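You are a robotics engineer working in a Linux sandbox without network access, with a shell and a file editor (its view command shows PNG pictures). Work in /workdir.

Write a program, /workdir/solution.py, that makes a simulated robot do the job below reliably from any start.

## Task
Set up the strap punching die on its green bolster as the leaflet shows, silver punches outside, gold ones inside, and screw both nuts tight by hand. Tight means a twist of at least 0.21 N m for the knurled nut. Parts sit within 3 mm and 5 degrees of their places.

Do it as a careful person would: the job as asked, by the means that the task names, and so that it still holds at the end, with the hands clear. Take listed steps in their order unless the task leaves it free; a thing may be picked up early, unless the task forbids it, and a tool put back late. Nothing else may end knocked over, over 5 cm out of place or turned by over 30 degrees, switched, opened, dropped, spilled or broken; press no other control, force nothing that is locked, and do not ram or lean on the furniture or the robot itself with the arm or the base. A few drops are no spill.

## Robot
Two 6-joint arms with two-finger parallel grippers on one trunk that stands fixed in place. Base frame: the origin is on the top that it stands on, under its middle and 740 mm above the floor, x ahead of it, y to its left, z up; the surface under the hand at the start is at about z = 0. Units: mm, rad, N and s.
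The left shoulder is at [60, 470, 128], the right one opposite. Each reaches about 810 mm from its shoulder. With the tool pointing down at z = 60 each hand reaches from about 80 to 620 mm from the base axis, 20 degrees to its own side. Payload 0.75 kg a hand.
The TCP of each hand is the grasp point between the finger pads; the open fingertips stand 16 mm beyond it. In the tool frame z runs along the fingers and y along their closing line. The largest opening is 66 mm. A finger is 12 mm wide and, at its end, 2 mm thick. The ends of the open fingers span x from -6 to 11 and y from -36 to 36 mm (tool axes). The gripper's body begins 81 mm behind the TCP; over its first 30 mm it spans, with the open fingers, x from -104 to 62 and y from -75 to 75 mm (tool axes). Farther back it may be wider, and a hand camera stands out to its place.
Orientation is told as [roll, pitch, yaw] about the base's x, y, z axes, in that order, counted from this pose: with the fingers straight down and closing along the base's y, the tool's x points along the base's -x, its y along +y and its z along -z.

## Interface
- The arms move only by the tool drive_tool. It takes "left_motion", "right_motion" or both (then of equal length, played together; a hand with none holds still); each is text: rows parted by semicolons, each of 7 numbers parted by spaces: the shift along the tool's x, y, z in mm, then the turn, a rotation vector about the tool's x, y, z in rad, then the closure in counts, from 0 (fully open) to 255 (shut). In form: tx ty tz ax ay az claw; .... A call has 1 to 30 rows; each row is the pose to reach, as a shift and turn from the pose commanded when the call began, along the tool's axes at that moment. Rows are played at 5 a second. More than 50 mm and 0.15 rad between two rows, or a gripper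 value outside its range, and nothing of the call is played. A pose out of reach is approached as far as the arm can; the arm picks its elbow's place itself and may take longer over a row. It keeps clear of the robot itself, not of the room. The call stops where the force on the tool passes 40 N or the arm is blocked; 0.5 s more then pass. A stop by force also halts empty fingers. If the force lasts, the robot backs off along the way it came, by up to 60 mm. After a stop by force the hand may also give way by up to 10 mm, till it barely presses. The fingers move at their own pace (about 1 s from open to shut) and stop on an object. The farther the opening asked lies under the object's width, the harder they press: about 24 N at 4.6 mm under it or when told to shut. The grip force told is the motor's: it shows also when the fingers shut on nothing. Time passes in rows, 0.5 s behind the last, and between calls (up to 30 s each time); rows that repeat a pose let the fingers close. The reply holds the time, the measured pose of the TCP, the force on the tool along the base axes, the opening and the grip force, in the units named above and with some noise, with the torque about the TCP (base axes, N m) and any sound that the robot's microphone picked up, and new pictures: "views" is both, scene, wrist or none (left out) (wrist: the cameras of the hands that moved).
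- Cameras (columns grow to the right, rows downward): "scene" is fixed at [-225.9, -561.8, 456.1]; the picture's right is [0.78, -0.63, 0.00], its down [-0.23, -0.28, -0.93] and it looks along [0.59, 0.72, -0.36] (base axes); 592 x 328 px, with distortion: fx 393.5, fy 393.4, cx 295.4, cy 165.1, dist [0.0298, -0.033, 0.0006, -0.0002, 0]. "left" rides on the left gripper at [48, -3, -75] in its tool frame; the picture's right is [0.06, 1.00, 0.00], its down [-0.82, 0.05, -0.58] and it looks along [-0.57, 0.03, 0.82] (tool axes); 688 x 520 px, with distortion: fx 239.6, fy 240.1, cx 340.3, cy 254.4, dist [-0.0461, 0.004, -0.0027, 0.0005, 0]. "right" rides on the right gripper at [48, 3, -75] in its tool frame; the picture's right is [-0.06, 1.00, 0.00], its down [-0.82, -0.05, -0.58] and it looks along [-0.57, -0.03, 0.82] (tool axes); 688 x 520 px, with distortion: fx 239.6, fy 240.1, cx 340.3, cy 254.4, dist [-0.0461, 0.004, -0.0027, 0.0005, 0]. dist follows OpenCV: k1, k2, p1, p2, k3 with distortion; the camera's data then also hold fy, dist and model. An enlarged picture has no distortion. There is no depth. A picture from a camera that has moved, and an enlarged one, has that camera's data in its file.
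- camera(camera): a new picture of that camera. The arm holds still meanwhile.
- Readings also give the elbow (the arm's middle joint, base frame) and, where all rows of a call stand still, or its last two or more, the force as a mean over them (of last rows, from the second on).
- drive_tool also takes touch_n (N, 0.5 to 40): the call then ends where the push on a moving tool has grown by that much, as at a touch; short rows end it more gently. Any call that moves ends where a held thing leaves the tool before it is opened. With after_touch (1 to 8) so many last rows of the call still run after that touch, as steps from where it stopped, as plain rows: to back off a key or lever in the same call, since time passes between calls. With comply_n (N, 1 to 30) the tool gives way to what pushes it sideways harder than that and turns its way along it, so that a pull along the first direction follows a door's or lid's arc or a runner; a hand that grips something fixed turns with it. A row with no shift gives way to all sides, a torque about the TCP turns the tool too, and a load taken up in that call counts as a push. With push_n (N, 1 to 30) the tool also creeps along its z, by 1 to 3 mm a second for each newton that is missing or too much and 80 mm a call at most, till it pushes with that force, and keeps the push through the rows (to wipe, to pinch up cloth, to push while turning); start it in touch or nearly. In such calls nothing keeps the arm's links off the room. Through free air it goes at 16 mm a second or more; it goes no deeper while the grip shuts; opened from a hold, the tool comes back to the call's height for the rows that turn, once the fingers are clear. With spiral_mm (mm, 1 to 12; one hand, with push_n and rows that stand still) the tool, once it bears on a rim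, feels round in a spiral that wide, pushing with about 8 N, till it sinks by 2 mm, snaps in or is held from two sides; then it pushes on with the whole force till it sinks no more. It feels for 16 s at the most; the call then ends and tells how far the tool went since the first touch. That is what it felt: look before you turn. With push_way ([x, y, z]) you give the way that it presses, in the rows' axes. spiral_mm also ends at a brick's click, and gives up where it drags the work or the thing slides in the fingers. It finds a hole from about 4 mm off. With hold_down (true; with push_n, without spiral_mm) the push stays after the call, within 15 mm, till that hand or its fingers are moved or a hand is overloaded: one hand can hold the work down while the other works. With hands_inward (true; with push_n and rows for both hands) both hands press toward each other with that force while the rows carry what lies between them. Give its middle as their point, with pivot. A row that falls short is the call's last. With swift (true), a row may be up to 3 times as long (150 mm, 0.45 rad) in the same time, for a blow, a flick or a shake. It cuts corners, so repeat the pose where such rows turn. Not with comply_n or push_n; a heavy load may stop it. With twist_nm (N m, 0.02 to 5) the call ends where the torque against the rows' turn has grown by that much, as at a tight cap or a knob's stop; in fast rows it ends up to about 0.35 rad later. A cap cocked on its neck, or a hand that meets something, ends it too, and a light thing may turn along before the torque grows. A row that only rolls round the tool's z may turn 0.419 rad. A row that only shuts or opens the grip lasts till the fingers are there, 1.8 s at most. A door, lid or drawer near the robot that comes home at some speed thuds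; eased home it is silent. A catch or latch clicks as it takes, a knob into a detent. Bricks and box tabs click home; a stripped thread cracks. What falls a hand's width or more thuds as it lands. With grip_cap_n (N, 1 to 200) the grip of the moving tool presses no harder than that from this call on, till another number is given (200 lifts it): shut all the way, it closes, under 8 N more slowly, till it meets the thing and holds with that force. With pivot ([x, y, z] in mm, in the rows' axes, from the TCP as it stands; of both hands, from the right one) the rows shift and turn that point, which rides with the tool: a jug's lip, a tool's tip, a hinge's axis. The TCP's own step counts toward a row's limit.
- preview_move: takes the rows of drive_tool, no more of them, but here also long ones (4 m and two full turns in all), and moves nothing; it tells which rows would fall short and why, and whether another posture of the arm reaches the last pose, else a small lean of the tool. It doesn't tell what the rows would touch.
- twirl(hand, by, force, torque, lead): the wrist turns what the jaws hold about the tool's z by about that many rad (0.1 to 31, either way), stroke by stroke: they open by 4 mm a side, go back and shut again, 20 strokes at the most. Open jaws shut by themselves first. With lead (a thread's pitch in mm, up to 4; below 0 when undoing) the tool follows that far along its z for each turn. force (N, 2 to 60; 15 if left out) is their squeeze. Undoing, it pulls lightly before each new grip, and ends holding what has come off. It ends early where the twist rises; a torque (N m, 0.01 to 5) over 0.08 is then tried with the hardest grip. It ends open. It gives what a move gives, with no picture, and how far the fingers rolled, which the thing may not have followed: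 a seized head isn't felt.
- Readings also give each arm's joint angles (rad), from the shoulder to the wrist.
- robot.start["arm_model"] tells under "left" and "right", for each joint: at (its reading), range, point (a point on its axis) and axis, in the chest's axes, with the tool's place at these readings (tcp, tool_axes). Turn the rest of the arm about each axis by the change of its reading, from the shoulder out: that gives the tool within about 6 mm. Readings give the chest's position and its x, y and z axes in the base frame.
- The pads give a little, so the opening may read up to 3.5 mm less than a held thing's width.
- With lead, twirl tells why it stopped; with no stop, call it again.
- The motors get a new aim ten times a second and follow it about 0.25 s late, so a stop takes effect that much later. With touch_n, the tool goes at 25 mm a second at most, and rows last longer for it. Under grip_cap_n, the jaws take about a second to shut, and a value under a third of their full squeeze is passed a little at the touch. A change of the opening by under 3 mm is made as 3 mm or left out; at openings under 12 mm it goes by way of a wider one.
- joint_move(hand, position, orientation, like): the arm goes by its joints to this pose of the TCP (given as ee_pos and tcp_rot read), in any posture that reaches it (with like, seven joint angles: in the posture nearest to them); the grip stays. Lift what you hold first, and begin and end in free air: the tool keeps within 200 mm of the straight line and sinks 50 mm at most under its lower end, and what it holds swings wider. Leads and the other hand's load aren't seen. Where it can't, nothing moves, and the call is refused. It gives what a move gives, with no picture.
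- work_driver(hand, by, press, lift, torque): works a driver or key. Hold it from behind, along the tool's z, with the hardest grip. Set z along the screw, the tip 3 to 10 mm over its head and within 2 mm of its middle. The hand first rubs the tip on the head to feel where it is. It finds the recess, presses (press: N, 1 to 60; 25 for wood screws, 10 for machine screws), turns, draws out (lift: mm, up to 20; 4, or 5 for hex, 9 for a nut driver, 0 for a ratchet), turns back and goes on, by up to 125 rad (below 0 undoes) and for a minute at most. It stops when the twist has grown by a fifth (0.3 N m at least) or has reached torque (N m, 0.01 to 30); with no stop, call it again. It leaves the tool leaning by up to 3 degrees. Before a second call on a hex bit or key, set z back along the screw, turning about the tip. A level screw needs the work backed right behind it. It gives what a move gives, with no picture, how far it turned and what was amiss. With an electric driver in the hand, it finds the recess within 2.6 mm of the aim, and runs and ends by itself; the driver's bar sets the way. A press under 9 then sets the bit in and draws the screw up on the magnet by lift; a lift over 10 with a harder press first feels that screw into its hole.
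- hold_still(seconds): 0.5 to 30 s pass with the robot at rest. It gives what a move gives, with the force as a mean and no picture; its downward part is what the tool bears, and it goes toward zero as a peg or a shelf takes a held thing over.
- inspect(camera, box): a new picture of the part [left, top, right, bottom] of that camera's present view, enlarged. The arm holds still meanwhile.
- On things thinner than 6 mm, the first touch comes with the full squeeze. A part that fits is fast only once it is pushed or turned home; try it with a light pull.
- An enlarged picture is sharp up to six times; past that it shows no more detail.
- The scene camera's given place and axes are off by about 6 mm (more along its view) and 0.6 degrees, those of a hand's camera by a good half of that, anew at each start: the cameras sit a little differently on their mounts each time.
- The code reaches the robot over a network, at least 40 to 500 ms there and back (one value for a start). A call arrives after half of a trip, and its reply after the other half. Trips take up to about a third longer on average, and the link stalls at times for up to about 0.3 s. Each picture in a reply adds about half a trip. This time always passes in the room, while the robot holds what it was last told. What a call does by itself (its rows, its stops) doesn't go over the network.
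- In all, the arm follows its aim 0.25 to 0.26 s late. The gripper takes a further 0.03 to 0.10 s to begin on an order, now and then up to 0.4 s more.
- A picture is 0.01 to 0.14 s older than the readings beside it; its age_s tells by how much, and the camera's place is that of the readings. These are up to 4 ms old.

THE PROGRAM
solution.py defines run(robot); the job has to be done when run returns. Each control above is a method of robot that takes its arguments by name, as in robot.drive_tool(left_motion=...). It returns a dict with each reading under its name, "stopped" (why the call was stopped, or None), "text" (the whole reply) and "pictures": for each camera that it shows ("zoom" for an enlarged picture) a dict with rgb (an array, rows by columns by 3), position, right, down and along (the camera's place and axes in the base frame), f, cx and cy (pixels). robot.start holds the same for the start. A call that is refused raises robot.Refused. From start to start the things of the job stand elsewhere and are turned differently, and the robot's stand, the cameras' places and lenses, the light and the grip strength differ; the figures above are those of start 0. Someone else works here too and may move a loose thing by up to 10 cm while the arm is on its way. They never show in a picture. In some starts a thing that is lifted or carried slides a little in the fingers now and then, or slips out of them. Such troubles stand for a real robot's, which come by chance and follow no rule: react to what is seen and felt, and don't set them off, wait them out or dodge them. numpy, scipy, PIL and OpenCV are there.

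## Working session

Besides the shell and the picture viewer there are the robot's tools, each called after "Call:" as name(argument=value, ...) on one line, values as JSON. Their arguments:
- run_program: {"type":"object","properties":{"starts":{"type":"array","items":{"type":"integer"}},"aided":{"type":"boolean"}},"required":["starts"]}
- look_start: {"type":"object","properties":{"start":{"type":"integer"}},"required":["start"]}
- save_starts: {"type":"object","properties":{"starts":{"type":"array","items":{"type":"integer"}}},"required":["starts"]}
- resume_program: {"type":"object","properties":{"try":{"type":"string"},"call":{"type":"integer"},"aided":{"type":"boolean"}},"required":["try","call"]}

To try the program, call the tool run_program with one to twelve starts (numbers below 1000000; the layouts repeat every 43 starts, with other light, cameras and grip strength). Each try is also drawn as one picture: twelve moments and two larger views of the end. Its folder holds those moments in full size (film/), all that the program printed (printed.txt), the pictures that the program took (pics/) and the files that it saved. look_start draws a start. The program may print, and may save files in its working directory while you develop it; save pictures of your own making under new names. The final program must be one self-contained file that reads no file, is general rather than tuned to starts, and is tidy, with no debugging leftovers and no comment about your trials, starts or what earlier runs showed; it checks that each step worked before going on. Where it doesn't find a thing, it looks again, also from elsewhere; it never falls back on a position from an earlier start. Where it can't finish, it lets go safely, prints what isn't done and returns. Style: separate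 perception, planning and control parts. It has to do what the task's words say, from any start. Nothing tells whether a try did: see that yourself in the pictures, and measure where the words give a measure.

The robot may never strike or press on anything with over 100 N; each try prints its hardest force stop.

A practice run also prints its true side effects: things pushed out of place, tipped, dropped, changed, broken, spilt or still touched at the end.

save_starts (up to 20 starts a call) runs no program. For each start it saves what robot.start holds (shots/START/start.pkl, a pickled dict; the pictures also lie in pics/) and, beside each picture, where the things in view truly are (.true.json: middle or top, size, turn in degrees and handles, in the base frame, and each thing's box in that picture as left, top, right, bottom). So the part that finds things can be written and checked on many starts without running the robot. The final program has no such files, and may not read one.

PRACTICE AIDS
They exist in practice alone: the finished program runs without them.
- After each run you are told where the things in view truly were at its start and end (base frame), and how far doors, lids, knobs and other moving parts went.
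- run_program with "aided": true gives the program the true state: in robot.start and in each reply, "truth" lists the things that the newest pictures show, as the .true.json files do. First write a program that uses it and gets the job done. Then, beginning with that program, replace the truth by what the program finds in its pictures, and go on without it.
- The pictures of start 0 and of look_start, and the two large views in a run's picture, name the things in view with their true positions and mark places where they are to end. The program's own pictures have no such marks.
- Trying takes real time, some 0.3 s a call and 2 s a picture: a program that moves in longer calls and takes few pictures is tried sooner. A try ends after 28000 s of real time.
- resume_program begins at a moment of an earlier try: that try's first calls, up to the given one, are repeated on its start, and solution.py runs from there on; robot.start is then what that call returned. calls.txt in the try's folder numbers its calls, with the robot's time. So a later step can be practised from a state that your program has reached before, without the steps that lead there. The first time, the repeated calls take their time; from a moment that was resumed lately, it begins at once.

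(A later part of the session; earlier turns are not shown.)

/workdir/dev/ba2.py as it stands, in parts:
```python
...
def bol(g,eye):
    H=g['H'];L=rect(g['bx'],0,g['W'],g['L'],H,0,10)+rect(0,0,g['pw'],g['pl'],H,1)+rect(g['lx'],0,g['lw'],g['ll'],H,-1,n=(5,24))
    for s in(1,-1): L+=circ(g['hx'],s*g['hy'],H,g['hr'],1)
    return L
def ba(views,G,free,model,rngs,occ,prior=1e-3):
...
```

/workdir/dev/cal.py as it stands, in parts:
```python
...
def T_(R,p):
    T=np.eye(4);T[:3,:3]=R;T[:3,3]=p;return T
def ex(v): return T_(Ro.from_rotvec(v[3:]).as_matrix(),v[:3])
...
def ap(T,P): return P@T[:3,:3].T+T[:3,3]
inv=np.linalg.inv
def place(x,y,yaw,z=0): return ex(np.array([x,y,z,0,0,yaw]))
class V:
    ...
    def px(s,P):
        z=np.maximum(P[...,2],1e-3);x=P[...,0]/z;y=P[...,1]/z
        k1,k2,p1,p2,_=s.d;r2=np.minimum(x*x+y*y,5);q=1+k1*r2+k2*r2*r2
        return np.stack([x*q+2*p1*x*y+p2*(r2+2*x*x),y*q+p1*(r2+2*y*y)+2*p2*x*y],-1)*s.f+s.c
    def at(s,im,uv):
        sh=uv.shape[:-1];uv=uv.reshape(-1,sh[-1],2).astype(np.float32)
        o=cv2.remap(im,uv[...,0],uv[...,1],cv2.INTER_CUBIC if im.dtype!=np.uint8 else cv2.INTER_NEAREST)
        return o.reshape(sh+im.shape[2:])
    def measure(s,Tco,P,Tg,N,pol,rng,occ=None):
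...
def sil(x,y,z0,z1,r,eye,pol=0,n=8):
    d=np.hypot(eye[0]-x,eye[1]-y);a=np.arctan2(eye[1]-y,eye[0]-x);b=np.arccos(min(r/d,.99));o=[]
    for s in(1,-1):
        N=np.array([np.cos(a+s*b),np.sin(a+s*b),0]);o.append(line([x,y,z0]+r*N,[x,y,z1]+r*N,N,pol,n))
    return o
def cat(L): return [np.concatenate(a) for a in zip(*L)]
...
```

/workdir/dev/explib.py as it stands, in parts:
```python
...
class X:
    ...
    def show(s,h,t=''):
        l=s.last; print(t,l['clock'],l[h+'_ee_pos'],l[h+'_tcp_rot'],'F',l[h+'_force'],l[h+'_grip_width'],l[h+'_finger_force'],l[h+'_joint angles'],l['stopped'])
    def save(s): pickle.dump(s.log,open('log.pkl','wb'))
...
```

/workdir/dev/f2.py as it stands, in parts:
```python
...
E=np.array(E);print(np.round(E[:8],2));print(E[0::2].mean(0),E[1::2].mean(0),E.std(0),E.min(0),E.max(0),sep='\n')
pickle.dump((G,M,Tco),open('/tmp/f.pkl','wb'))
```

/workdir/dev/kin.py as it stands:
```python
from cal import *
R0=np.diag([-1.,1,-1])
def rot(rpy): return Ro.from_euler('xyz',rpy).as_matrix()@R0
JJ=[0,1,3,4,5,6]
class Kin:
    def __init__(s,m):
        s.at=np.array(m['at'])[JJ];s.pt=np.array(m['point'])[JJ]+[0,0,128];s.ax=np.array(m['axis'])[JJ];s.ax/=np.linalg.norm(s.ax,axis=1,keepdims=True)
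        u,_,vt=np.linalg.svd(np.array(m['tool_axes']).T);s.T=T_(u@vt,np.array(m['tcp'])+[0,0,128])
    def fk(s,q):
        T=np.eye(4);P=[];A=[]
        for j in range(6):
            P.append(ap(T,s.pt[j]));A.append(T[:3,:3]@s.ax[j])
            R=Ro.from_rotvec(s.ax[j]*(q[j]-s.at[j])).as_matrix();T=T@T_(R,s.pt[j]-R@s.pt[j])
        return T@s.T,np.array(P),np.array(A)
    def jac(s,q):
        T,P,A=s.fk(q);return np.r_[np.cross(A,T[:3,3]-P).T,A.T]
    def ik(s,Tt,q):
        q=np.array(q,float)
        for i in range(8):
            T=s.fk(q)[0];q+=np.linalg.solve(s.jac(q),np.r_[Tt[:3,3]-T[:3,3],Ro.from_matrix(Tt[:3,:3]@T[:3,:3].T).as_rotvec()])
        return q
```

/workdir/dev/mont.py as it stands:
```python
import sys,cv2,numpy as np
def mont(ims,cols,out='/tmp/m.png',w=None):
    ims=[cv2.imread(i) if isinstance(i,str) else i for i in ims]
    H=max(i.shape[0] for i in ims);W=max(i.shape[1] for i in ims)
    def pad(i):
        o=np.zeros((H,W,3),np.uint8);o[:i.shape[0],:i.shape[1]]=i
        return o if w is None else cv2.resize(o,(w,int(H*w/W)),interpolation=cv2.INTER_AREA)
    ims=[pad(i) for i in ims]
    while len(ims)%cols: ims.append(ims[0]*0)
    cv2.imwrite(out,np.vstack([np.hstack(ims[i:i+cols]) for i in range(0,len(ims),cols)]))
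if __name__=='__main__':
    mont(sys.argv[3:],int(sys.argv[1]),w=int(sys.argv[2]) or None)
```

Call:
run_program(starts=[1,9,12,18])

```text
start 1: the program ran to its end; ended at 160 s after 60 calls; force stops 0; side effects: none; picture: runs/006_start1/film.png
truly, at the start (base frame, mm): cutting pad middle [39.0, 113.0, 6.0], turned 6.0 degrees; guide plate middle [402.0, -38.0, 6.0], turned -94.0 degrees; striker bar middle [175.0, 14.0, 5.0], turned 103.0 degrees; wide hole punch middle [470.0, -215.0, 34.0], turned -95.0 degrees; fine hole punch middle [466.0, -258.0, 34.0], turned -95.0 degrees; fine hole punch middle [420.0, -210.0, 34.0], turned -95.0 degrees; wide hole punch middle [413.0, -298.0, 34.0], turned -95.0 degrees; gauge peg middle [417.0, -254.0, 45.0], turned -95.0 degrees; spacer bush middle [304.0, 210.0, 8.0], turned 7.0 degrees; die spring middle [239.0, 209.0, 20.0], turned 29.0 degrees; gauge peg middle [463.0, -302.0, 45.0], turned -95.0 degrees; spacer bush middle [354.0, 156.0, 8.0], turned -106.0 degrees; die spring middle [468.0, 106.0, 20.0], turned 24.0 degrees; knurled nut middle [173.0, -244.0, 8.0], turned 79.0 degrees; knurled nut middle [98.0, -322.0, 8.0], turned 78.0 degrees; punch stand middle [441.0, -256.0, 22.0], turned -95.0 degrees
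truly, at the end (base frame, mm): cutting pad middle [39.0, 113.0, 6.0], turned 6.0 degrees; guide plate middle [402.0, -38.0, 6.0], turned -94.0 degrees; striker bar middle [175.0, 14.0, 5.0], turned 103.0 degrees; wide hole punch middle [470.0, -215.0, 34.0], turned -95.0 degrees; fine hole punch middle [466.0, -258.0, 34.0], turned -95.0 degrees; fine hole punch middle [420.0, -210.0, 34.0], turned -95.0 degrees; wide hole punch middle [413.0, -298.0, 34.0], turned -95.0 degrees; gauge peg middle [417.0, -254.0, 45.0], turned -95.0 degrees; spacer bush middle [304.0, 210.0, 8.0], turned 7.0 degrees; die spring middle [239.0, 209.0, 20.0], turned 29.0 degrees; gauge peg middle [463.0, -302.0, 45.0], turned -95.0 degrees; spacer bush middle [354.0, 156.0, 8.0], turned -106.0 degrees; die spring middle [468.0, 106.0, 20.0], turned 24.0 degrees; knurled nut middle [173.0, -244.0, 8.0], turned 79.0 degrees; knurled nut middle [98.0, -322.0, 8.0], turned 78.0 degrees; slotted loop middle [260.0, -420.0, 24.0], turned -1.0 degrees
29, 1.648, -1.829] None
jm 111.5 [192.3, -245.6, 224.6] [0.007, -0.531, 1.117] F [4.1, 5.6, 5.4] 66.1 0.1 [0.979, -0.67, 0.0, 2.251, 0.087, 1.037, -0.164] None
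di 115.1 [192.1, -246.6, 222.0] [0.001, -0.536, 1.12] F [0.8, 0.6, -2.7] 66.1 0.0 [0.981, -0.677, 0.0, 2.265, 0.084, 1.025, -0.164] None
jm 116.7 [335.7, -207.0, 214.9] [0.014, -0.484, 1.674] F [-8.1, -3.7, -5.1] 66.1 0.0 [0.536, -0.072, 0.0, 1.777, 0.464, 1.269, -1.246] None
di 120.3 [337.6, -206.1, 216.8] [0.012, -0.489, 1.674] F [1.3, 0.2, 1.1] 66.1 0.1 [0.534, -0.068, 0.0, 1.766, 0.468, 1.271, -1.246] None
jm 121.3 [304.5, -225.6, 221.8] [0.023, -0.509, 1.512] F [8.7, 3.9, 3.1] 66.1 0.1 [0.545, -0.239, 0.0, 1.936, 0.461, 1.197, -1.091] None
di 124.9 [302.3, -227.0, 221.2] [0.017, -0.508, 1.519] F [0.4, 0.2, -2.0] 66.1 0.1 [0.545, -0.25, 0.0, 1.946, 0.457, 1.196, -1.094] None
jm 127.7 [339.2, -106.1, 173.1] [-0.017, -0.22, -0.607] F [-7.0, -12.7, -4.7] 66.1 0.2 [1.011, 0.365, 0.0, 1.269, -0.218, 1.536, 1.628] None
di 131.3 [340.0, -104.6, 171.8] [-0.023, -0.22, -0.611] F [-0.3, -0.1, 0.4] 66.1 0.1 [1.011, 0.377, 0.0, 1.257, -0.216, 1.545, 1.632] None
jm 132.7 [295.6, -21.0, 153.9] [-0.016, -0.26, -0.941] F [-8.6, -18.1, -6.0] 66.1 0.0 [1.171, 0.681, 0.0, 0.812, -0.218, 1.792, 2.08] None
di 136.2 [295.3, -20.3, 148.3] [-0.024, -0.265, -0.942] F [-2.2, -4.7, -3.3] 66.1 0.1 [1.171, 0.695, 0.0, 0.806, -0.218, 1.796, 2.086] None
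jm 138.5 [285.2, 33.4, 153.9] [-0.009, -0.042, 1.029] F [-8.5, -18.1, -4.5] 66.1 0.1 [1.155, 0.742, 0.0, 0.681, -0.014, 1.679, 0.122] None
di 142.2 [286.5, 35.9, 155.5] [-0.003, -0.049, 1.033] F [-7.2, -16.6, -4.9] 66.1 0.0 [1.152, 0.752, 0.0, 0.654, -0.009, 1.686, 0.117] None
jm 144.1 [334.4, -119.7, 144.4] [0.011, -0.175, 1.191] F [8.3, 10.7, 1.1] 66.1 0.0 [0.878, 0.209, 0.0, 1.59, 0.068, 1.182, -0.335] None
di 147.7 [333.6, -121.4, 143.7] [0.009, -0.176, 1.196] F [5.7, 6.1, -0.9] 66.1 0.0 [0.878, 0.202, 0.0, 1.602, 0.068, 1.173, -0.342] None
jm 149.5 [310.8, 36.0, 142.2] [0.0, -0.11, 1.054] F [-8.7, -19.4, -5.3] 66.1 0.3 [1.112, 0.731, 0.0, 0.742, -0.005, 1.56, 0.058] None
di 153.0 [310.9, 36.6, 141.4] [-0.002, -0.108, 1.047] F [-8.4, -17.1, -5.1] 66.1 0.1 [1.114, 0.733, 0.0, 0.74, -0.009, 1.559, 0.065] None
jm 154.0 [356.8, 0.6, 157.4] [-0.003, -0.092, 0.913] F [3.9, 6.1, -4.2] 66.1 0.0 [1.012, 0.709, 0.0, 0.73, -0.012, 1.611, 0.098] None
di 157.5 [353.0, 1.9, 164.5] [-0.003, -0.103, 0.915] F [-0.2, 0.1, -2.1] 66.1 0.0 [1.019, 0.698, 0.0, 0.726, -0.014, 1.616, 0.105] None

start 9: the program ran to its end; ended at 163 s after 60 calls; force stops 0; side effects: none; picture: runs/006_start9/film.png
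truly, at the start (base frame, mm): cutting pad middle [202.0, -137.0, 6.0], turned 87.0 degrees; guide plate middle [389.0, 65.0, 6.0], turned 156.0 degrees; striker bar middle [413.0, -198.0, 5.0], turned -113.0 degrees; wide hole punch middle [315.0, -348.0, 34.0], turned -101.0 degrees; fine hole punch middle [307.0, -391.0, 34.0], turned -101.0 degrees; fine hole punch middle [266.0, -338.0, 34.0], turned -101.0 degrees; wide hole punch middle [250.0, -425.0, 34.0], turned -101.0 degrees; gauge peg middle [258.0, -382.0, 45.0], turned -101.0 degrees; spacer bush middle [453.0, -34.0, 8.0], turned 119.0 degrees; die spring middle [408.0, 165.0, 20.0], turned -48.0 degrees; gauge peg middle [299.0, -434.0, 45.0], turned -101.0 degrees; spacer bush middle [309.0, 177.0, 8.0], turned -108.0 degrees; die spring middle [217.0, 192.0, 20.0], turned -124.0 degrees; punch stand middle [282.0, -386.0, 22.0], turned -101.0 degrees; slotted loop middle [260.0, -520.0, 24.0], turned -1.0 degrees; slotted loop middle [350.0, -520.0, 24.0], turned 1.0 degrees
truly, at the end (base frame, mm): cutting pad middle [202.0, -137.0, 6.0], turned 87.0 degrees; guide plate middle [389.0, 65.0, 6.0], turned 156.0 degrees; striker bar middle [413.0, -198.0, 5.0], turned -113.0 degrees; wide hole punch middle [315.0, -348.0, 34.0], turned -101.0 degrees; fine hole punch middle [307.0, -391.0, 34.0], turned -101.0 degrees; fine hole punch middle [266.0, -338.0, 34.0], turned -101.0 degrees; wide hole punch middle [250.0, -425.0, 34.0], turned -101.0 degrees; gauge peg middle [258.0, -382.0, 45.0], turned -101.0 degrees; spacer bush middle [453.0, -34.0, 8.0], turned 119.0 degrees; die spring middle [408.0, 165.0, 20.0], turned -48.0 degrees; gauge peg middle [299.0, -434.0, 45.0], turned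 -101.0 degrees; spacer bush middle [309.0, 177.0, 8.0], turned -108.0 degrees; die spring middle [217.0, 192.0, 20.0], turned -124.0 degrees; knurled nut middle [112.0, -296.0, 8.0], turned -39.0 degrees; punch stand middle [282.0, -386.0, 22.0], turned -101.0 degrees; slotted loop middle [260.0, -520.0, 24.0], turned -1.0 degrees
.812, 2.068] None
jm 110.7 [145.0, -175.4, 168.3] [-0.017, -0.527, 0.349] F [-0.6, 9.4, 3.3] 65.9 0.0 [1.611, -0.267, 0.0, 2.15, -0.555, 1.166, 1.466] None
di 114.3 [144.4, -177.5, 167.1] [-0.021, -0.531, 0.354] F [0.8, 0.0, -3.4] 65.9 0.2 [1.614, -0.272, 0.0, 2.161, -0.56, 1.162, 1.47] None
jm 116.6 [307.3, -155.8, 212.8] [0.005, -0.054, 1.276] F [-8.1, -8.8, -5.9] 65.9 0.0 [0.892, 0.103, 0.0, 1.494, 0.024, 1.496, -0.386] None
di 120.3 [307.7, -155.3, 212.6] [0.007, -0.052, 1.278] F [-5.8, -6.6, -5.9] 65.9 0.2 [0.89, 0.108, 0.0, 1.489, 0.026, 1.499, -0.389] None
jm 123.1 [263.4, -30.4, 171.3] [-0.021, -0.314, -0.944] F [-6.5, -18.9, -5.8] 65.9 0.0 [1.237, 0.613, 0.0, 0.885, -0.253, 1.836, 2.14] None
di 126.7 [262.8, -29.5, 170.9] [-0.021, -0.316, -0.95] F [0.0, -1.9, 0.7] 65.9 0.0 [1.239, 0.621, 0.0, 0.871, -0.253, 1.845, 2.147] None
jm 130.0 [290.3, -175.6, 156.8] [0.023, -0.278, 1.681] F [7.8, 8.5, 2.2] 65.9 0.0 [0.785, -0.026, 0.0, 1.869, 0.251, 1.152, -0.986] None
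di 133.7 [288.7, -176.8, 154.7] [0.021, -0.278, 1.686] F [0.4, 0.4, -3.8] 65.9 0.0 [0.785, -0.031, 0.0, 1.881, 0.251, 1.145, -0.991] None
jm 135.6 [339.0, -79.2, 177.7] [-0.007, -0.08, 0.578] F [-8.1, -12.2, -5.0] 65.9 0.0 [0.967, 0.379, 0.0, 1.22, -0.037, 1.473, 0.391] None
di 139.3 [339.9, -77.5, 179.1] [-0.007, -0.084, 0.569] F [-2.3, -3.0, -0.6] 65.9 0.2 [0.967, 0.382, 0.0, 1.208, -0.038, 1.477, 0.4] None
jm 141.0 [362.4, -206.9, 175.0] [0.011, -0.181, 1.232] F [9.4, 8.2, 2.9] 65.9 0.0 [0.663, 0.054, 0.0, 1.693, 0.113, 1.248, -0.6] None
di 144.6 [360.2, -207.8, 175.3] [0.015, -0.185, 1.237] F [1.4, -0.2, -3.5] 65.9 0.2 [0.661, 0.047, 0.0, 1.702, 0.119, 1.246, -0.607] None
jm 147.1 [287.3, -90.9, 182.3] [-0.021, -0.189, -0.342] F [-5.6, -11.2, -4.9] 65.9 0.1 [1.115, 0.283, 0.0, 1.358, -0.188, 1.501, 1.471] None
di 150.8 [286.0, -88.0, 180.8] [-0.021, -0.19, -0.344] F [-0.8, -2.1, -1.5] 65.9 0.1 [1.122, 0.29, 0.0, 1.353, -0.192, 1.501, 1.48] None
jm 152.8 [323.4, -81.6, 168.8] [-0.004, -0.092, 0.996] F [-7.6, -11.7, -4.2] 65.9 0.1 [0.976, 0.325, 0.0, 1.332, -0.002, 1.393, -0.021] None
di 156.5 [324.8, -81.2, 167.8] [-0.002, -0.094, 0.996] F [-3.1, -3.2, -0.7] 65.9 0.0 [0.972, 0.328, 0.0, 1.33, 0.002, 1.391, -0.026] None
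jm 157.7 [306.7, -130.4, 166.8] [-0.005, -0.113, 0.715] F [7.9, 10.9, 3.0] 65.9 0.1 [0.958, 0.147, 0.0, 1.597, -0.033, 1.292, 0.25] None
di 161.4 [306.1, -131.1, 168.9] [-0.005, -0.119, 0.712] F [2.1, 2.1, -0.1] 65.9 0.1 [0.958, 0.14, 0.0, 1.599, -0.035, 1.292, 0.253] None

start 12: the program ran to its end; ended at 184 s after 60 calls; force stops 0; side effects: none; picture: runs/006_start12/film.png
truly, at the start (base frame, mm): cutting pad middle [162.0, 262.0, 6.0], turned 152.0 degrees; guide plate middle [418.0, 271.0, 6.0], turned -94.0 degrees; striker bar middle [462.0, -28.0, 5.0], turned -97.0 degrees; wide hole punch middle [338.0, -124.0, 34.0], turned -97.0 degrees; fine hole punch middle [333.0, -168.0, 34.0], turned -97.0 degrees; fine hole punch middle [289.0, -118.0, 34.0], turned -97.0 degrees; wide hole punch middle [278.0, -205.0, 34.0], turned -97.0 degrees; gauge peg middle [284.0, -162.0, 45.0], turned -97.0 degrees; spacer bush middle [450.0, 420.0, 8.0], turned -63.0 degrees; die spring middle [176.0, 91.0, 20.0], turned 21.0 degrees; gauge peg middle [328.0, -211.0, 45.0], turned -97.0 degrees; spacer bush middle [320.0, 287.0, 8.0], turned -42.0 degrees; die spring middle [253.0, 96.0, 20.0], turned -36.0 degrees; knurled nut middle [157.0, 13.0, 8.0], turned 18.0 degrees; knurled nut middle [112.0, -166.0, 8.0], turned -142.0 degrees; punch stand middle [308.0, -165.0, 22.0], turned -97.0 degrees
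truly, at the end (base frame, mm): cutting pad middle [162.0, 262.0, 6.0], turned 152.0 degrees; guide plate middle [418.0, 271.0, 6.0], turned -94.0 degrees; striker bar middle [462.0, -28.0, 5.0], turned -97.0 degrees; wide hole punch middle [338.0, -124.0, 34.0], turned -97.0 degrees; fine hole punch middle [333.0, -168.0, 34.0], turned -97.0 degrees; fine hole punch middle [289.0, -118.0, 34.0], turned -97.0 degrees; wide hole punch middle [278.0, -205.0, 34.0], turned -97.0 degrees; gauge peg middle [284.0, -162.0, 45.0], turned -97.0 degrees; spacer bush middle [450.0, 420.0, 8.0], turned -63.0 degrees; die spring middle [176.0, 91.0, 20.0], turned 21.0 degrees; gauge peg middle [328.0, -211.0, 45.0], turned -97.0 degrees; spacer bush middle [320.0, 287.0, 8.0], turned -42.0 degrees; die spring middle [253.0, 96.0, 20.0], turned -36.0 degrees; knurled nut middle [157.0, 13.0, 8.0], turned 18.0 degrees; knurled nut middle [112.0, -166.0, 8.0], turned -142.0 degrees; slotted loop middle [260.0, -440.0, 24.0], turned 0.0 degrees
3, 0.321, 0.0, 1.262, 0.045, 1.286, -0.159] None
jm 130.8 [143.1, 37.4, 197.7] [-0.019, -0.44, 0.312] F [0.0, -15.7, -6.2] 66.0 0.1 [1.569, 0.454, 0.0, 1.094, -0.424, 1.478, 1.274] None
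di 134.7 [143.7, 38.0, 195.4] [-0.026, -0.445, 0.307] F [-0.6, -10.2, -3.4] 66.0 0.1 [1.571, 0.461, 0.0, 1.093, -0.433, 1.482, 1.285] None
jm 136.9 [167.3, -84.8, 193.3] [-0.016, -0.524, 0.885] F [1.2, 10.5, 2.1] 66.0 0.1 [1.436, -0.129, 0.0, 1.925, -0.351, 0.929, 0.709] None
di 140.8 [167.1, -86.9, 193.5] [-0.014, -0.525, 0.887] F [1.1, 0.6, -3.0] 66.0 0.0 [1.436, -0.138, 0.0, 1.934, -0.351, 0.925, 0.705] None
jm 142.9 [199.4, 28.4, 194.4] [-0.019, -0.33, 0.515] F [-2.1, -13.9, -4.9] 66.0 0.1 [1.4, 0.421, 0.0, 1.131, -0.271, 1.398, 0.908] None
di 146.8 [201.0, 29.2, 191.0] [-0.021, -0.326, 0.508] F [0.6, -0.5, -0.9] 66.0 0.0 [1.396, 0.431, 0.0, 1.126, -0.269, 1.4, 0.913] None
jm 148.5 [351.7, -21.4, 156.8] [-0.019, -0.148, 0.202] F [-7.7, -15.9, -5.0] 66.0 0.1 [1.04, 0.597, 0.0, 0.934, -0.122, 1.525, 0.838] None
di 152.3 [350.0, -18.2, 157.5] [-0.012, -0.149, 0.211] F [1.1, 1.6, 2.3] 66.0 0.1 [1.044, 0.602, 0.0, 0.925, -0.117, 1.525, 0.833] None
jm 154.6 [311.0, 9.9, 156.6] [0.005, -0.068, 1.501] F [-9.6, -17.4, -5.6] 66.0 0.0 [1.077, 0.66, 0.0, 0.819, 0.031, 1.604, -0.424] None
di 158.4 [309.3, 11.9, 153.9] [0.009, -0.068, 1.512] F [-3.9, -6.9, -3.2] 66.0 0.0 [1.08, 0.667, 0.0, 0.817, 0.037, 1.6, -0.431] None
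jm 160.0 [284.6, -10.6, 158.4] [0.009, 0.024, 1.21] F [9.3, 18.8, 2.6] 66.0 0.1 [1.114, 0.592, 0.0, 0.93, 0.007, 1.646, -0.096] None
di 163.9 [283.6, -12.9, 160.7] [0.003, 0.029, 1.201] F [1.8, 3.2, -2.2] 66.0 0.0 [1.115, 0.585, 0.0, 0.935, 0.0, 1.653, -0.087] None
jm 165.5 [288.7, -13.8, 146.0] [-0.018, -0.073, 0.691] F [9.6, 17.4, 2.8] 66.0 0.0 [1.124, 0.511, 0.0, 1.11, -0.047, 1.461, 0.436] None
di 169.4 [287.1, -14.7, 146.1] [-0.016, -0.078, 0.687] F [0.2, 1.3, -3.8] 66.0 0.1 [1.126, 0.501, 0.0, 1.127, -0.047, 1.449, 0.442] None
jm 171.3 [276.6, -28.5, 152.7] [0.012, -0.171, 1.414] F [7.1, 14.9, 1.5] 66.0 0.0 [1.089, 0.365, 0.0, 1.332, 0.068, 1.288, -0.342] None
di 175.1 [275.6, -30.5, 151.6] [0.014, -0.175, 1.417] F [1.6, 3.6, -3.0] 66.0 0.0 [1.086, 0.356, 0.0, 1.349, 0.073, 1.278, -0.349] None
jm 177.2 [302.4, 19.6, 180.4] [-0.011, -0.281, 0.384] F [-6.6, -16.5, -5.7] 66.0 0.1 [1.187, 0.555, 0.0, 0.948, -0.209, 1.452, 0.808] None
di 181.1 [302.4, 20.9, 177.3] [-0.014, -0.283, 0.38] F [3.6, 7.3, 4.6] 66.0 0.0 [1.189, 0.562, 0.0, 0.946, -0.215, 1.45, 0.815] None

start 18: the program ran to its end; ended at 170 s after 60 calls; force stops 0; side effects: none; picture: runs/006_start18/film.png
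truly, at the start (base frame, mm): cutting pad middle [191.0, -2.0, 6.0], turned -154.0 degrees; guide plate middle [274.0, 366.0, 6.0], turned -154.0 degrees; striker bar middle [405.0, -154.0, 5.0], turned -90.0 degrees; wide hole punch middle [356.0, -162.0, 34.0], turned -89.0 degrees; fine hole punch middle [356.0, -206.0, 34.0], turned -89.0 degrees; fine hole punch middle [306.0, -162.0, 34.0], turned -89.0 degrees; wide hole punch middle [307.0, -250.0, 34.0], turned -89.0 degrees; gauge peg middle [306.0, -206.0, 45.0], turned -89.0 degrees; spacer bush middle [167.0, 91.0, 8.0], turned -107.0 degrees; die spring middle [339.0, 201.0, 20.0], turned 102.0 degrees; gauge peg middle [357.0, -250.0, 45.0], turned -89.0 degrees; spacer bush middle [244.0, 201.0, 8.0], turned -61.0 degrees; die spring middle [450.0, 249.0, 20.0], turned 100.0 degrees; knurled nut middle [213.0, -138.0, 8.0], turned -136.0 degrees; knurled nut middle [199.0, -272.0, 8.0], turned -51.0 degrees; punch stand middle [331.0, -206.0, 22.0], turned -89.0 degrees
truly, at the end (base frame, mm): cutting pad middle [191.0, -2.0, 6.0], turned -154.0 degrees; guide plate middle [274.0, 366.0, 6.0], turned -154.0 degrees; striker bar middle [405.0, -154.0, 5.0], turned -90.0 degrees; wide hole punch middle [356.0, -162.0, 34.0], turned -89.0 degrees; fine hole punch middle [356.0, -206.0, 34.0], turned -89.0 degrees; fine hole punch middle [306.0, -162.0, 34.0], turned -89.0 degrees; wide hole punch middle [307.0, -250.0, 34.0], turned -89.0 degrees; gauge peg middle [306.0, -206.0, 45.0], turned -89.0 degrees; spacer bush middle [167.0, 91.0, 8.0], turned -107.0 degrees; die spring middle [339.0, 201.0, 20.0], turned 102.0 degrees; gauge peg middle [357.0, -250.0, 45.0], turned -89.0 degrees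; spacer bush middle [244.0, 201.0, 8.0], turned -61.0 degrees; die spring middle [450.0, 249.0, 20.0], turned 100.0 degrees; knurled nut middle [213.0, -138.0, 8.0], turned -136.0 degrees; knurled nut middle [199.0, -272.0, 8.0], turned -51.0 degrees; slotted loop middle [260.0, -420.0, 24.0], turned -1.0 degrees
681, -0.068, 1.747, 1.19] None
jm 117.6 [351.9, -192.2, 176.2] [0.031, -0.513, 1.618] F [10.3, 6.5, 2.2] 65.9 0.2 [0.538, 0.009, 0.0, 1.822, 0.515, 1.136, -1.269] None
di 121.3 [351.1, -194.0, 176.9] [0.026, -0.518, 1.625] F [1.7, 0.7, -1.8] 65.9 0.1 [0.532, 0.002, 0.0, 1.829, 0.52, 1.136, -1.283] None
jm 123.6 [261.3, -48.7, 200.8] [-0.012, -0.213, 0.598] F [-4.6, -12.3, -5.7] 65.9 0.1 [1.178, 0.251, 0.0, 1.346, -0.127, 1.374, 0.595] None
di 127.2 [262.3, -46.5, 202.3] [-0.007, -0.213, 0.595] F [-3.8, -8.4, -4.4] 65.9 0.0 [1.176, 0.258, 0.0, 1.33, -0.124, 1.381, 0.593] None
jm 129.4 [229.0, -249.4, 188.4] [0.007, -0.529, 1.161] F [4.5, 6.3, 4.4] 65.9 0.0 [0.775, -0.576, 0.0, 2.318, 0.25, 0.92, -0.492] None
di 133.1 [227.7, -251.1, 186.9] [0.003, -0.536, 1.164] F [-1.8, -1.9, -3.2] 65.9 0.0 [0.775, -0.586, 0.0, 2.332, 0.251, 0.913, -0.496] None
jm 135.8 [358.9, -104.9, 145.8] [-0.023, -0.223, -1.011] F [-8.2, -14.0, -4.0] 65.9 0.1 [0.967, 0.487, 0.0, 1.168, -0.194, 1.597, 1.984] None
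di 139.5 [359.4, -102.7, 144.1] [-0.019, -0.227, -1.013] F [-3.1, -6.0, -3.0] 65.9 0.0 [0.97, 0.494, 0.0, 1.161, -0.199, 1.595, 1.99] None
jm 141.8 [342.5, -114.0, 161.8] [-0.011, 0.014, 0.738] F [10.4, 12.9, 2.8] 65.9 0.1 [0.904, 0.351, 0.0, 1.314, -0.009, 1.494, 0.164] None
di 145.5 [341.9, -116.7, 161.1] [-0.005, 0.014, 0.738] F [1.9, 2.9, -2.7] 65.9 0.0 [0.899, 0.34, 0.0, 1.33, -0.003, 1.485, 0.159] None
jm 146.7 [375.7, -40.0, 163.9] [0.003, -0.196, 1.113] F [-8.4, -11.6, -3.1] 65.9 0.0 [0.923, 0.497, 0.0, 1.086, 0.04, 1.368, -0.195] None
di 150.4 [376.9, -36.9, 164.8] [0.004, -0.206, 1.117] F [-5.8, -5.3, -1.4] 65.9 0.0 [0.923, 0.503, 0.0, 1.075, 0.044, 1.363, -0.199] None
jm 152.6 [301.0, -12.3, 171.6] [-0.023, -0.152, -0.291] F [-7.8, -17.5, -5.6] 65.9 0.0 [1.145, 0.597, 0.0, 0.887, -0.152, 1.66, 1.424] None
di 156.2 [302.6, -11.9, 171.4] [-0.017, -0.154, -0.302] F [1.5, 1.0, 1.3] 65.9 0.0 [1.143, 0.6, 0.0, 0.881, -0.154, 1.658, 1.431] None
jm 158.9 [352.4, -59.5, 157.7] [0.028, -0.11, 1.857] F [9.8, 15.0, 2.7] 65.9 0.1 [0.909, 0.497, 0.0, 1.098, 0.105, 1.506, -0.955] None
di 162.6 [352.1, -61.3, 157.4] [0.031, -0.115, 1.86] F [2.5, 3.1, -2.4] 65.9 0.0 [0.906, 0.49, 0.0, 1.112, 0.112, 1.499, -0.963] None
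jm 164.0 [333.7, -81.3, 160.4] [0.014, -0.244, 1.36] F [9.5, 11.1, 1.7] 65.9 0.0 [0.908, 0.267, 0.0, 1.464, 0.127, 1.199, -0.489] None
di 167.7 [331.8, -82.9, 158.8] [0.014, -0.244, 1.358] F [1.0, 2.4, -4.3] 65.9 0.0 [0.909, 0.258, 0.0, 1.48, 0.127, 1.19, -0.487] None
```

```bash
cd /workdir; ls -d runs/*; ls -l --time-style=full-iso runs/*/log.pkl
```

```text
runs/003_start0
runs/004_start0
runs/005_start0
runs/006_start1
runs/006_start12
runs/006_start18
runs/006_start9
-rw-r--r-- 1 agent agent 52386629 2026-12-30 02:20:09.108161077 +0000 runs/004_start0/log.pkl
-rw-r--r-- 1 agent agent 36513158 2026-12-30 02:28:29.264184988 +0000 runs/005_start0/log.pkl
-rw-r--r-- 1 agent agent 32928599 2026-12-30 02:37:58.136212183 +0000 runs/006_start1/log.pkl
-rw-r--r-- 1 agent agent 32928485 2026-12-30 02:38:07.840212647 +0000 runs/006_start12/log.pkl
-rw-r--r-- 1 agent agent 32928482 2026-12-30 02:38:04.216212474 +0000 runs/006_start18/log.pkl
-rw-r--r-- 1 agent agent 32928459 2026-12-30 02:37:54.532212011 +0000 runs/006_start9/log.pkl
```

```bash
cd /workdir; df -h /workdir | tail -1; cat > dev/an2.py <<'E'
import sys; sys.path.insert(0,'dev')
from ba2 import *
from kin import *
from scipy.optimize import least_squares
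np.set_printoptions(precision=2,suppress=True,linewidth=170)
G=dict(W=110,L=250,bx=5,H=22,pw=41.3,pl=131.3,hx=42,hy=40,hr=3.65,lx=-37,lw=16.3,ll=110.3)
BB=pickle.load(open('dev/bolsters.pkl','rb'))
def coarse(v,c):
    im=v.im/np.median(v.im[v.im.max(-1)>70],0)*128;gr=((im[...,1]-im[...,0])/(im.sum(-1)+10)>.07)&(im[...,1]>im[...,2]);cl=np.where(gr,1.,-1).astype(np.float32);cl[occ[v.hand]>0]=0
    xs=c[0]+np.arange(-170,171,2.);ys=c[1]+np.arange(-240,241,2.)
    Gd=np.stack(np.meshgrid(xs,ys,indexing='ij')+(np.full((len(xs),len(ys)),22.),),-1)
    top=v.at(cl,v.px(ap(inv(v.T),Gd)));best=(-1e9,)
    for a in np.radians(np.arange(-10,11,1.5)):
        X,Y=np.meshgrid(np.arange(-90,91.,2),np.arange(-150,151.,2),indexing='ij');u=X*np.cos(a)+Y*np.sin(a)-5;w=-X*np.sin(a)+Y*np.cos(a)
        t=np.where((abs(u)<55)&(abs(w)<125),1,np.where((abs(u)<67)&(abs(w)<137),-1,0)).astype(np.float32);t[(abs(u+42)<8)&(abs(w)<55)]=-3
        sc=cv2.matchTemplate(top,t,cv2.TM_CCORR);ii,j=np.unravel_index(sc.argmax(),sc.shape)
        if sc.max()>best[0]: best=(sc.max(),xs[ii+45],ys[j+75],a)
    return inv(v.T)@place(*best[1:])
def pil(g,eye):
    L=bol(g,eye)
    for s in(1,-1): L+=sil(0,s*88,70,96,6,eye,n=5)+sil(0,s*88,102,111,4,eye,n=3)
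    return L
def info(v,model):
    P,Tg,N,pol=cat(model(G,inv(v.Tco)[:3,3]));uv,nn,ok,_=v.measure(v.Tco,P,Tg,N,pol,1.5,occ[v.hand]);f=lambda T:((v.px(ap(T,P))-uv)*nn).sum(1)
    r=f(v.Tco);w=ok*(abs(r)<.5);J=np.stack([(f(v.Tco@ex(np.eye(6)[i]*1e-4))-r)/1e-4 for i in range(6)],1)
    v.H=J.T@(J*w[:,None])/.5**2;v.n=w.sum();v.fr=w.sum()/max(ok.sum(),1)
import io,contextlib
ALL={}
for st in(1,9,12,18):
    log=pickle.load(open(f'runs/006_start{st}/log.pkl','rb'));vs=[]
    for n,k,r in log[1:]:
        if n=='joint_move': cmd=T_(rot(k['orientation']),k['position']);jm=r
        for c,p in r.get('pictures',{}).items():
            v=V(p);v.hand=c;v.r={a:b for a,b in r.items() if a!='pictures'};v.cmd=cmd;v.jm=jm;vs.append(v)
    occ={}
    for h in('left','right'):
        m=np.sort(np.stack([v.rgb.max(-1) for v in vs if v.hand==h]),0)[-3]
        occ[h]=cv2.dilate((m<85).astype(np.uint8),np.ones((9,9)));occ[h][:170]=0
    for v in vs: v.Tco=coarse(v,BB[st])
    with contextlib.redirect_stdout(io.StringIO()):
        ba(vs,G,[],bol,[9,9,7,7,5,5],occ,.3);ba(vs,G,[],bol,[4,3,2,2],occ,.01);ba(vs,G,[],pil,[2,1.5,1.5],occ,.01)
    for v in vs: info(v,pil)
    print(st,[(int(v.n),round(float(v.fr),1)) for v in vs])
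    for v in vs: v.im=None
    ALL[st]=(vs,log[0][2]['arm_model'],occ)
pickle.dump(ALL,open('/tmp/all.pkl','wb'))
E
python3 dev/an2.py
```

```text
/dev/vda        252G  2.6G   79G   4% /
1 [(225, 1.0), (187, 0.8), (255, 0.9), (184, 0.8), (134, 0.6), (171, 0.8), (261, 1.0), (143, 0.7), (242, 1.0), (110, 0.9), (270, 1.0), (279, 1.0), (268, 1.0), (253, 1.0), (148, 0.7), (166, 0.8), (253, 1.0), (135, 0.7), (136, 0.7), (164, 0.8), (144, 0.6), (164, 0.7), (103, 0.9), (232, 0.9), (234, 1.0), (215, 1.0), (193, 0.9), (194, 1.0)]
9 [(272, 0.9), (265, 0.9), (116, 0.6), (141, 0.7), (184, 0.8), (164, 0.7), (116, 0.6), (110, 0.6), (264, 0.9), (194, 1.0), (234, 0.9), (228, 1.0), (251, 1.0), (131, 0.6), (259, 0.9), (267, 1.0), (278, 1.0), (249, 0.9), (278, 1.0), (251, 1.0), (272, 1.0), (268, 0.9), (258, 1.0), (233, 0.9), (214, 1.0), (272, 1.0), (216, 1.0), (258, 1.0)]
12 [(105, 0.5), (76, 0.6), (247, 1.0), (145, 0.8), (89, 0.5), (121, 0.6), (106, 0.6), (121, 0.6), (269, 1.0), (237, 1.0), (203, 1.0), (127, 0.9), (187, 1.0), (142, 0.9), (251, 0.9), (275, 1.0), (251, 1.0), (277, 1.0), (260, 0.9), (242, 1.0), (253, 0.9), (256, 1.0), (257, 1.0), (276, 1.0), (278, 1.0), (168, 0.9), (263, 1.0), (265, 1.0)]
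18 [(241, 0.9), (241, 0.9), (249, 1.0), (152, 0.7), (221, 0.9), (254, 1.0), (141, 0.7), (268, 1.0), (151, 0.7), (170, 0.9), (262, 1.0), (218, 1.0), (267, 1.0), (276, 1.0), (268, 1.0), (259, 1.0), (254, 0.9), (240, 0.9), (276, 1.0), (157, 0.7), (266, 1.0), (159, 0.7), (66, 0.8), (188, 1.0), (214, 1.0), (273, 1.0), (288, 1.0), (254, 1.0)]
```

```bash
cd /workdir; cat > dev/an3.py <<'E'
import sys; sys.path.insert(0,'dev')
src=open('dev/an2.py').read().split('ALL={}')[0];exec(src)
ALL=pickle.load(open('/tmp/all.pkl','rb'));M=pickle.load(open('/tmp/f.pkl','rb'))[1]
def grav(K,q):
    T,P,A=K.fk(q);g=np.array([0,0,-9.81e-3])
    ms=[(1,.8,(P[1]+P[2])/2),(2,.45,P[2]*.55+P[4]*.45),(3,.3,P[2]*.15+P[4]*.85),(4,.25,P[4]*.75+T[:3,3]*.25),(5,.55,ap(T,np.array([-15,0,-95.])))]
    return np.array([sum(m*np.cross(c-P[j],g)@A[j] for k,m,c in ms if k>=j) for j in range(6)])
def fit(vs,Ks,mode):
    def pred(x,v):
        i=('left','right').index(v.hand);y=x[4+18*i:22+18*i];K=Ks[v.hand]
        dq=y[:6]+(y[12:18]*v.tau if mode else 0)
        return K.fk(v.qq+dq)[0]@inv(K.fk(v.qq)[0])@v.T@ex(y[6:12])
    def res(x,raw=False):
        B=place(x[0],x[1],x[2],x[3]);o=[]
        for v in vs:
            e=lg(inv(v.Tco)@inv(pred(x,v))@B);o.append(v.W@e)
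            if raw: E=pred(x,v)@inv(M[v.hand]);F=B@inv(v.Tco)@inv(M[v.hand]);o[-1]=np.r_[ap(pred(x,v)@v.Tco,np.array([0,0,22]))-ap(B,np.array([0,0,22])),np.degrees(lg(F@inv(E))[3:])]
        if raw: return np.array(o)
        pr=np.r_[np.full(6,1/.05),np.full(3,1/2.5),np.full(3,1/.005),np.full(6,1/.02)]
        return np.r_[np.ravel(o),x[4:22]*pr,x[22:]*pr,x[3]/1]
    s=least_squares(res,np.r_[BB[st][:2],np.zeros(38)],loss='soft_l1',x_scale='jac');return s,res(s.x,True),pred
def prep(v):
    C=inv(v.H+np.eye(6)*1e-6)+np.diag([.4**2]*3+[.0015**2]*3);v.W=np.linalg.cholesky(inv(C)).T
for st,(vs,am,occ) in ALL.items():
    Ks={h:Kin(am[h]) for h in am}
    for v in vs:
        v.qq=Ks[v.hand].ik(v.T@inv(M[v.hand]),np.array(v.r[v.hand+'_joint angles'])[JJ]);v.tau=grav(Ks[v.hand],v.qq);prep(v);v.im=v.rgb.astype(np.float32)
    s,raw,pred=fit([v for v in vs if v.fr>.9 and v.n>180],Ks,1)
    for it in range(2):
        for v in vs: v.Tco=inv(pred(s.x,v))@place(*s.x[:4])
        with contextlib.redirect_stdout(io.StringIO()): ba(vs,G,[],pil,[3,3,2,2,1.5,1.5],occ,.01)
        for v in vs: info(v,pil);prep(v)
        good=[v for v in vs if v.fr>.85 and v.n>150]
        s,raw,pred=fit(good,Ks,1)
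    print(st,len(good))
    for mode in(0,1):
        s,raw,pred=fit(good,Ks,mode);print(' mode',mode,'cost %.0f'%s.cost,s.x[:4],'rms',raw.std(0))
        for i in(0,1): y=s.x[4+18*i:22+18*i];print('   off',np.degrees(y[:6]),'mnt',y[6:9],np.degrees(y[9:12]),'flex',np.degrees(y[12:]) if mode else '')
    for v in vs: v.im=None
pickle.dump(ALL,open('/tmp/all2.pkl','wb'))
E
time python3 dev/an3.py
```

```text
1 25
 mode 0 cost 43 [316.12  -8.66   0.    -2.46] rms [0.21 0.44 0.51 0.11 0.13 0.06]
   off [-0.47 -0.07  0.51  0.55 -0.34  2.4 ] mnt [-3.46 -1.48 -5.3 ] [-0.28  0.08  0.06] flex 
   off [-0.36 -0.3   0.3   1.6  -1.02  1.69] mnt [-3.33 -2.39  1.04] [-0.18 -0.07 -0.01] flex 
 mode 1 cost 33 [316.76  -8.88   0.    -1.61] rms [0.18 0.55 0.45 0.09 0.11 0.06]
   off [-0.42 -0.09 -1.05  0.41 -0.4   2.39] mnt [-3.03 -0.88 -5.92] [-0.08  0.03  0.03] flex [ 0.    0.01  0.4  -0.76 -0.5   0.05]
   off [-0.43 -0.24  0.39  1.59 -0.99  1.69] mnt [-3.3  -1.89  0.58] [-0.14 -0.08 -0.01] flex [ 0.   -0.01 -0.04 -0.16 -0.12  0.04]
9 26
 mode 0 cost 22 [ 317.27 -113.61   -0.01   -0.37] rms [0.15 0.29 0.37 0.07 0.1  0.05]
   off [-0.72 -0.23 -0.06  3.34 -1.45 -2.02] mnt [-0.37 -0.79  0.18] [-0.18  0.14  0.12] flex 
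   off [ 0.13 -0.01  0.08 -1.73  0.04  0.17] mnt [ 4.86 -2.03 -6.85] [-0.04 -0.09 -0.09] flex 
 mode 1 cost 20 [ 317.72 -114.29   -0.01   -0.33] rms [0.14 0.29 0.35 0.06 0.09 0.05]
   off [-0.72  0.12 -0.35  3.33 -1.4  -2.08] mnt [-0.23 -0.56  0.03] [-0.18  0.13  0.11] flex [-0.   -0.02  0.01 -0.1  -0.03  0.02]
   off [ 0.03 -0.07  0.   -1.73  0.04  0.14] mnt [ 4.78 -2.04 -6.94] [-0.04 -0.07 -0.08] flex [-0.    0.    0.03  0.05 -0.12 -0.02]
12 26
 mode 0 cost 47 [313.37  92.24   0.    -0.23] rms [0.44 0.46 0.45 0.08 0.12 0.06]
   off [ 1.25  0.24 -0.35 -3.71  0.87  1.03] mnt [ 0.94 -0.87 10.91] [-0.35  0.57  0.19] flex 
   off [ 0.97  0.32 -0.28 -1.55 -0.5   1.09] mnt [ 2.6   1.07 -2.72] [-0.11  0.09  0.05] flex 
 mode 1 cost 41 [314.18  92.84   0.    -0.36] rms [0.42 0.47 0.33 0.08 0.11 0.06]
   off [ 1.11  0.33 -0.56 -3.7   0.89  0.93] mnt [ 1.1  -1.06 10.86] [-0.37  0.55  0.19] flex [-0.   -0.01  0.04  0.02 -0.05  0.01]
   off [ 0.91  0.94 -0.43 -1.54 -0.4   1.01] mnt [ 2.65  1.1  -2.85] [-0.11  0.08  0.04] flex [ 0.   -0.06 -0.04 -0.15 -0.13  0.03]
18 27
 mode 0 cost 46 [307.98  -8.87   0.    -0.99] rms [0.27 0.55 0.43 0.09 0.17 0.08]
   off [ 0.43  0.08  0.51 -1.59  1.53 -1.17] mnt [-0.31  0.09 -3.39] [0.39 0.34 0.21] flex 
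   off [ 0.43 -0.4   0.4  -0.56  1.    0.97] mnt [ 2.11 -3.59 -0.69] [-0.14  0.03  0.01] flex 
 mode 1 cost 38 [308.55  -9.25  -0.    -1.18] rms [0.23 0.6  0.36 0.08 0.12 0.06]
   off [ 0.48  0.19 -1.89 -1.71  1.5  -1.19] mnt [ 0.16 -0.02 -3.35] [0.45 0.25 0.17] flex [-0.   -0.01  0.61 -0.36 -0.43  0.06]
   off [ 0.34 -0.38  1.37 -0.54  0.99  0.98] mnt [ 2.21 -3.82 -0.48] [-0.17  0.02  0.  ] flex [-0.   -0.01 -0.26  0.11  0.3   0.01]
real	1m46.619s
user	2m6.662s
sys	0m0.657s
```

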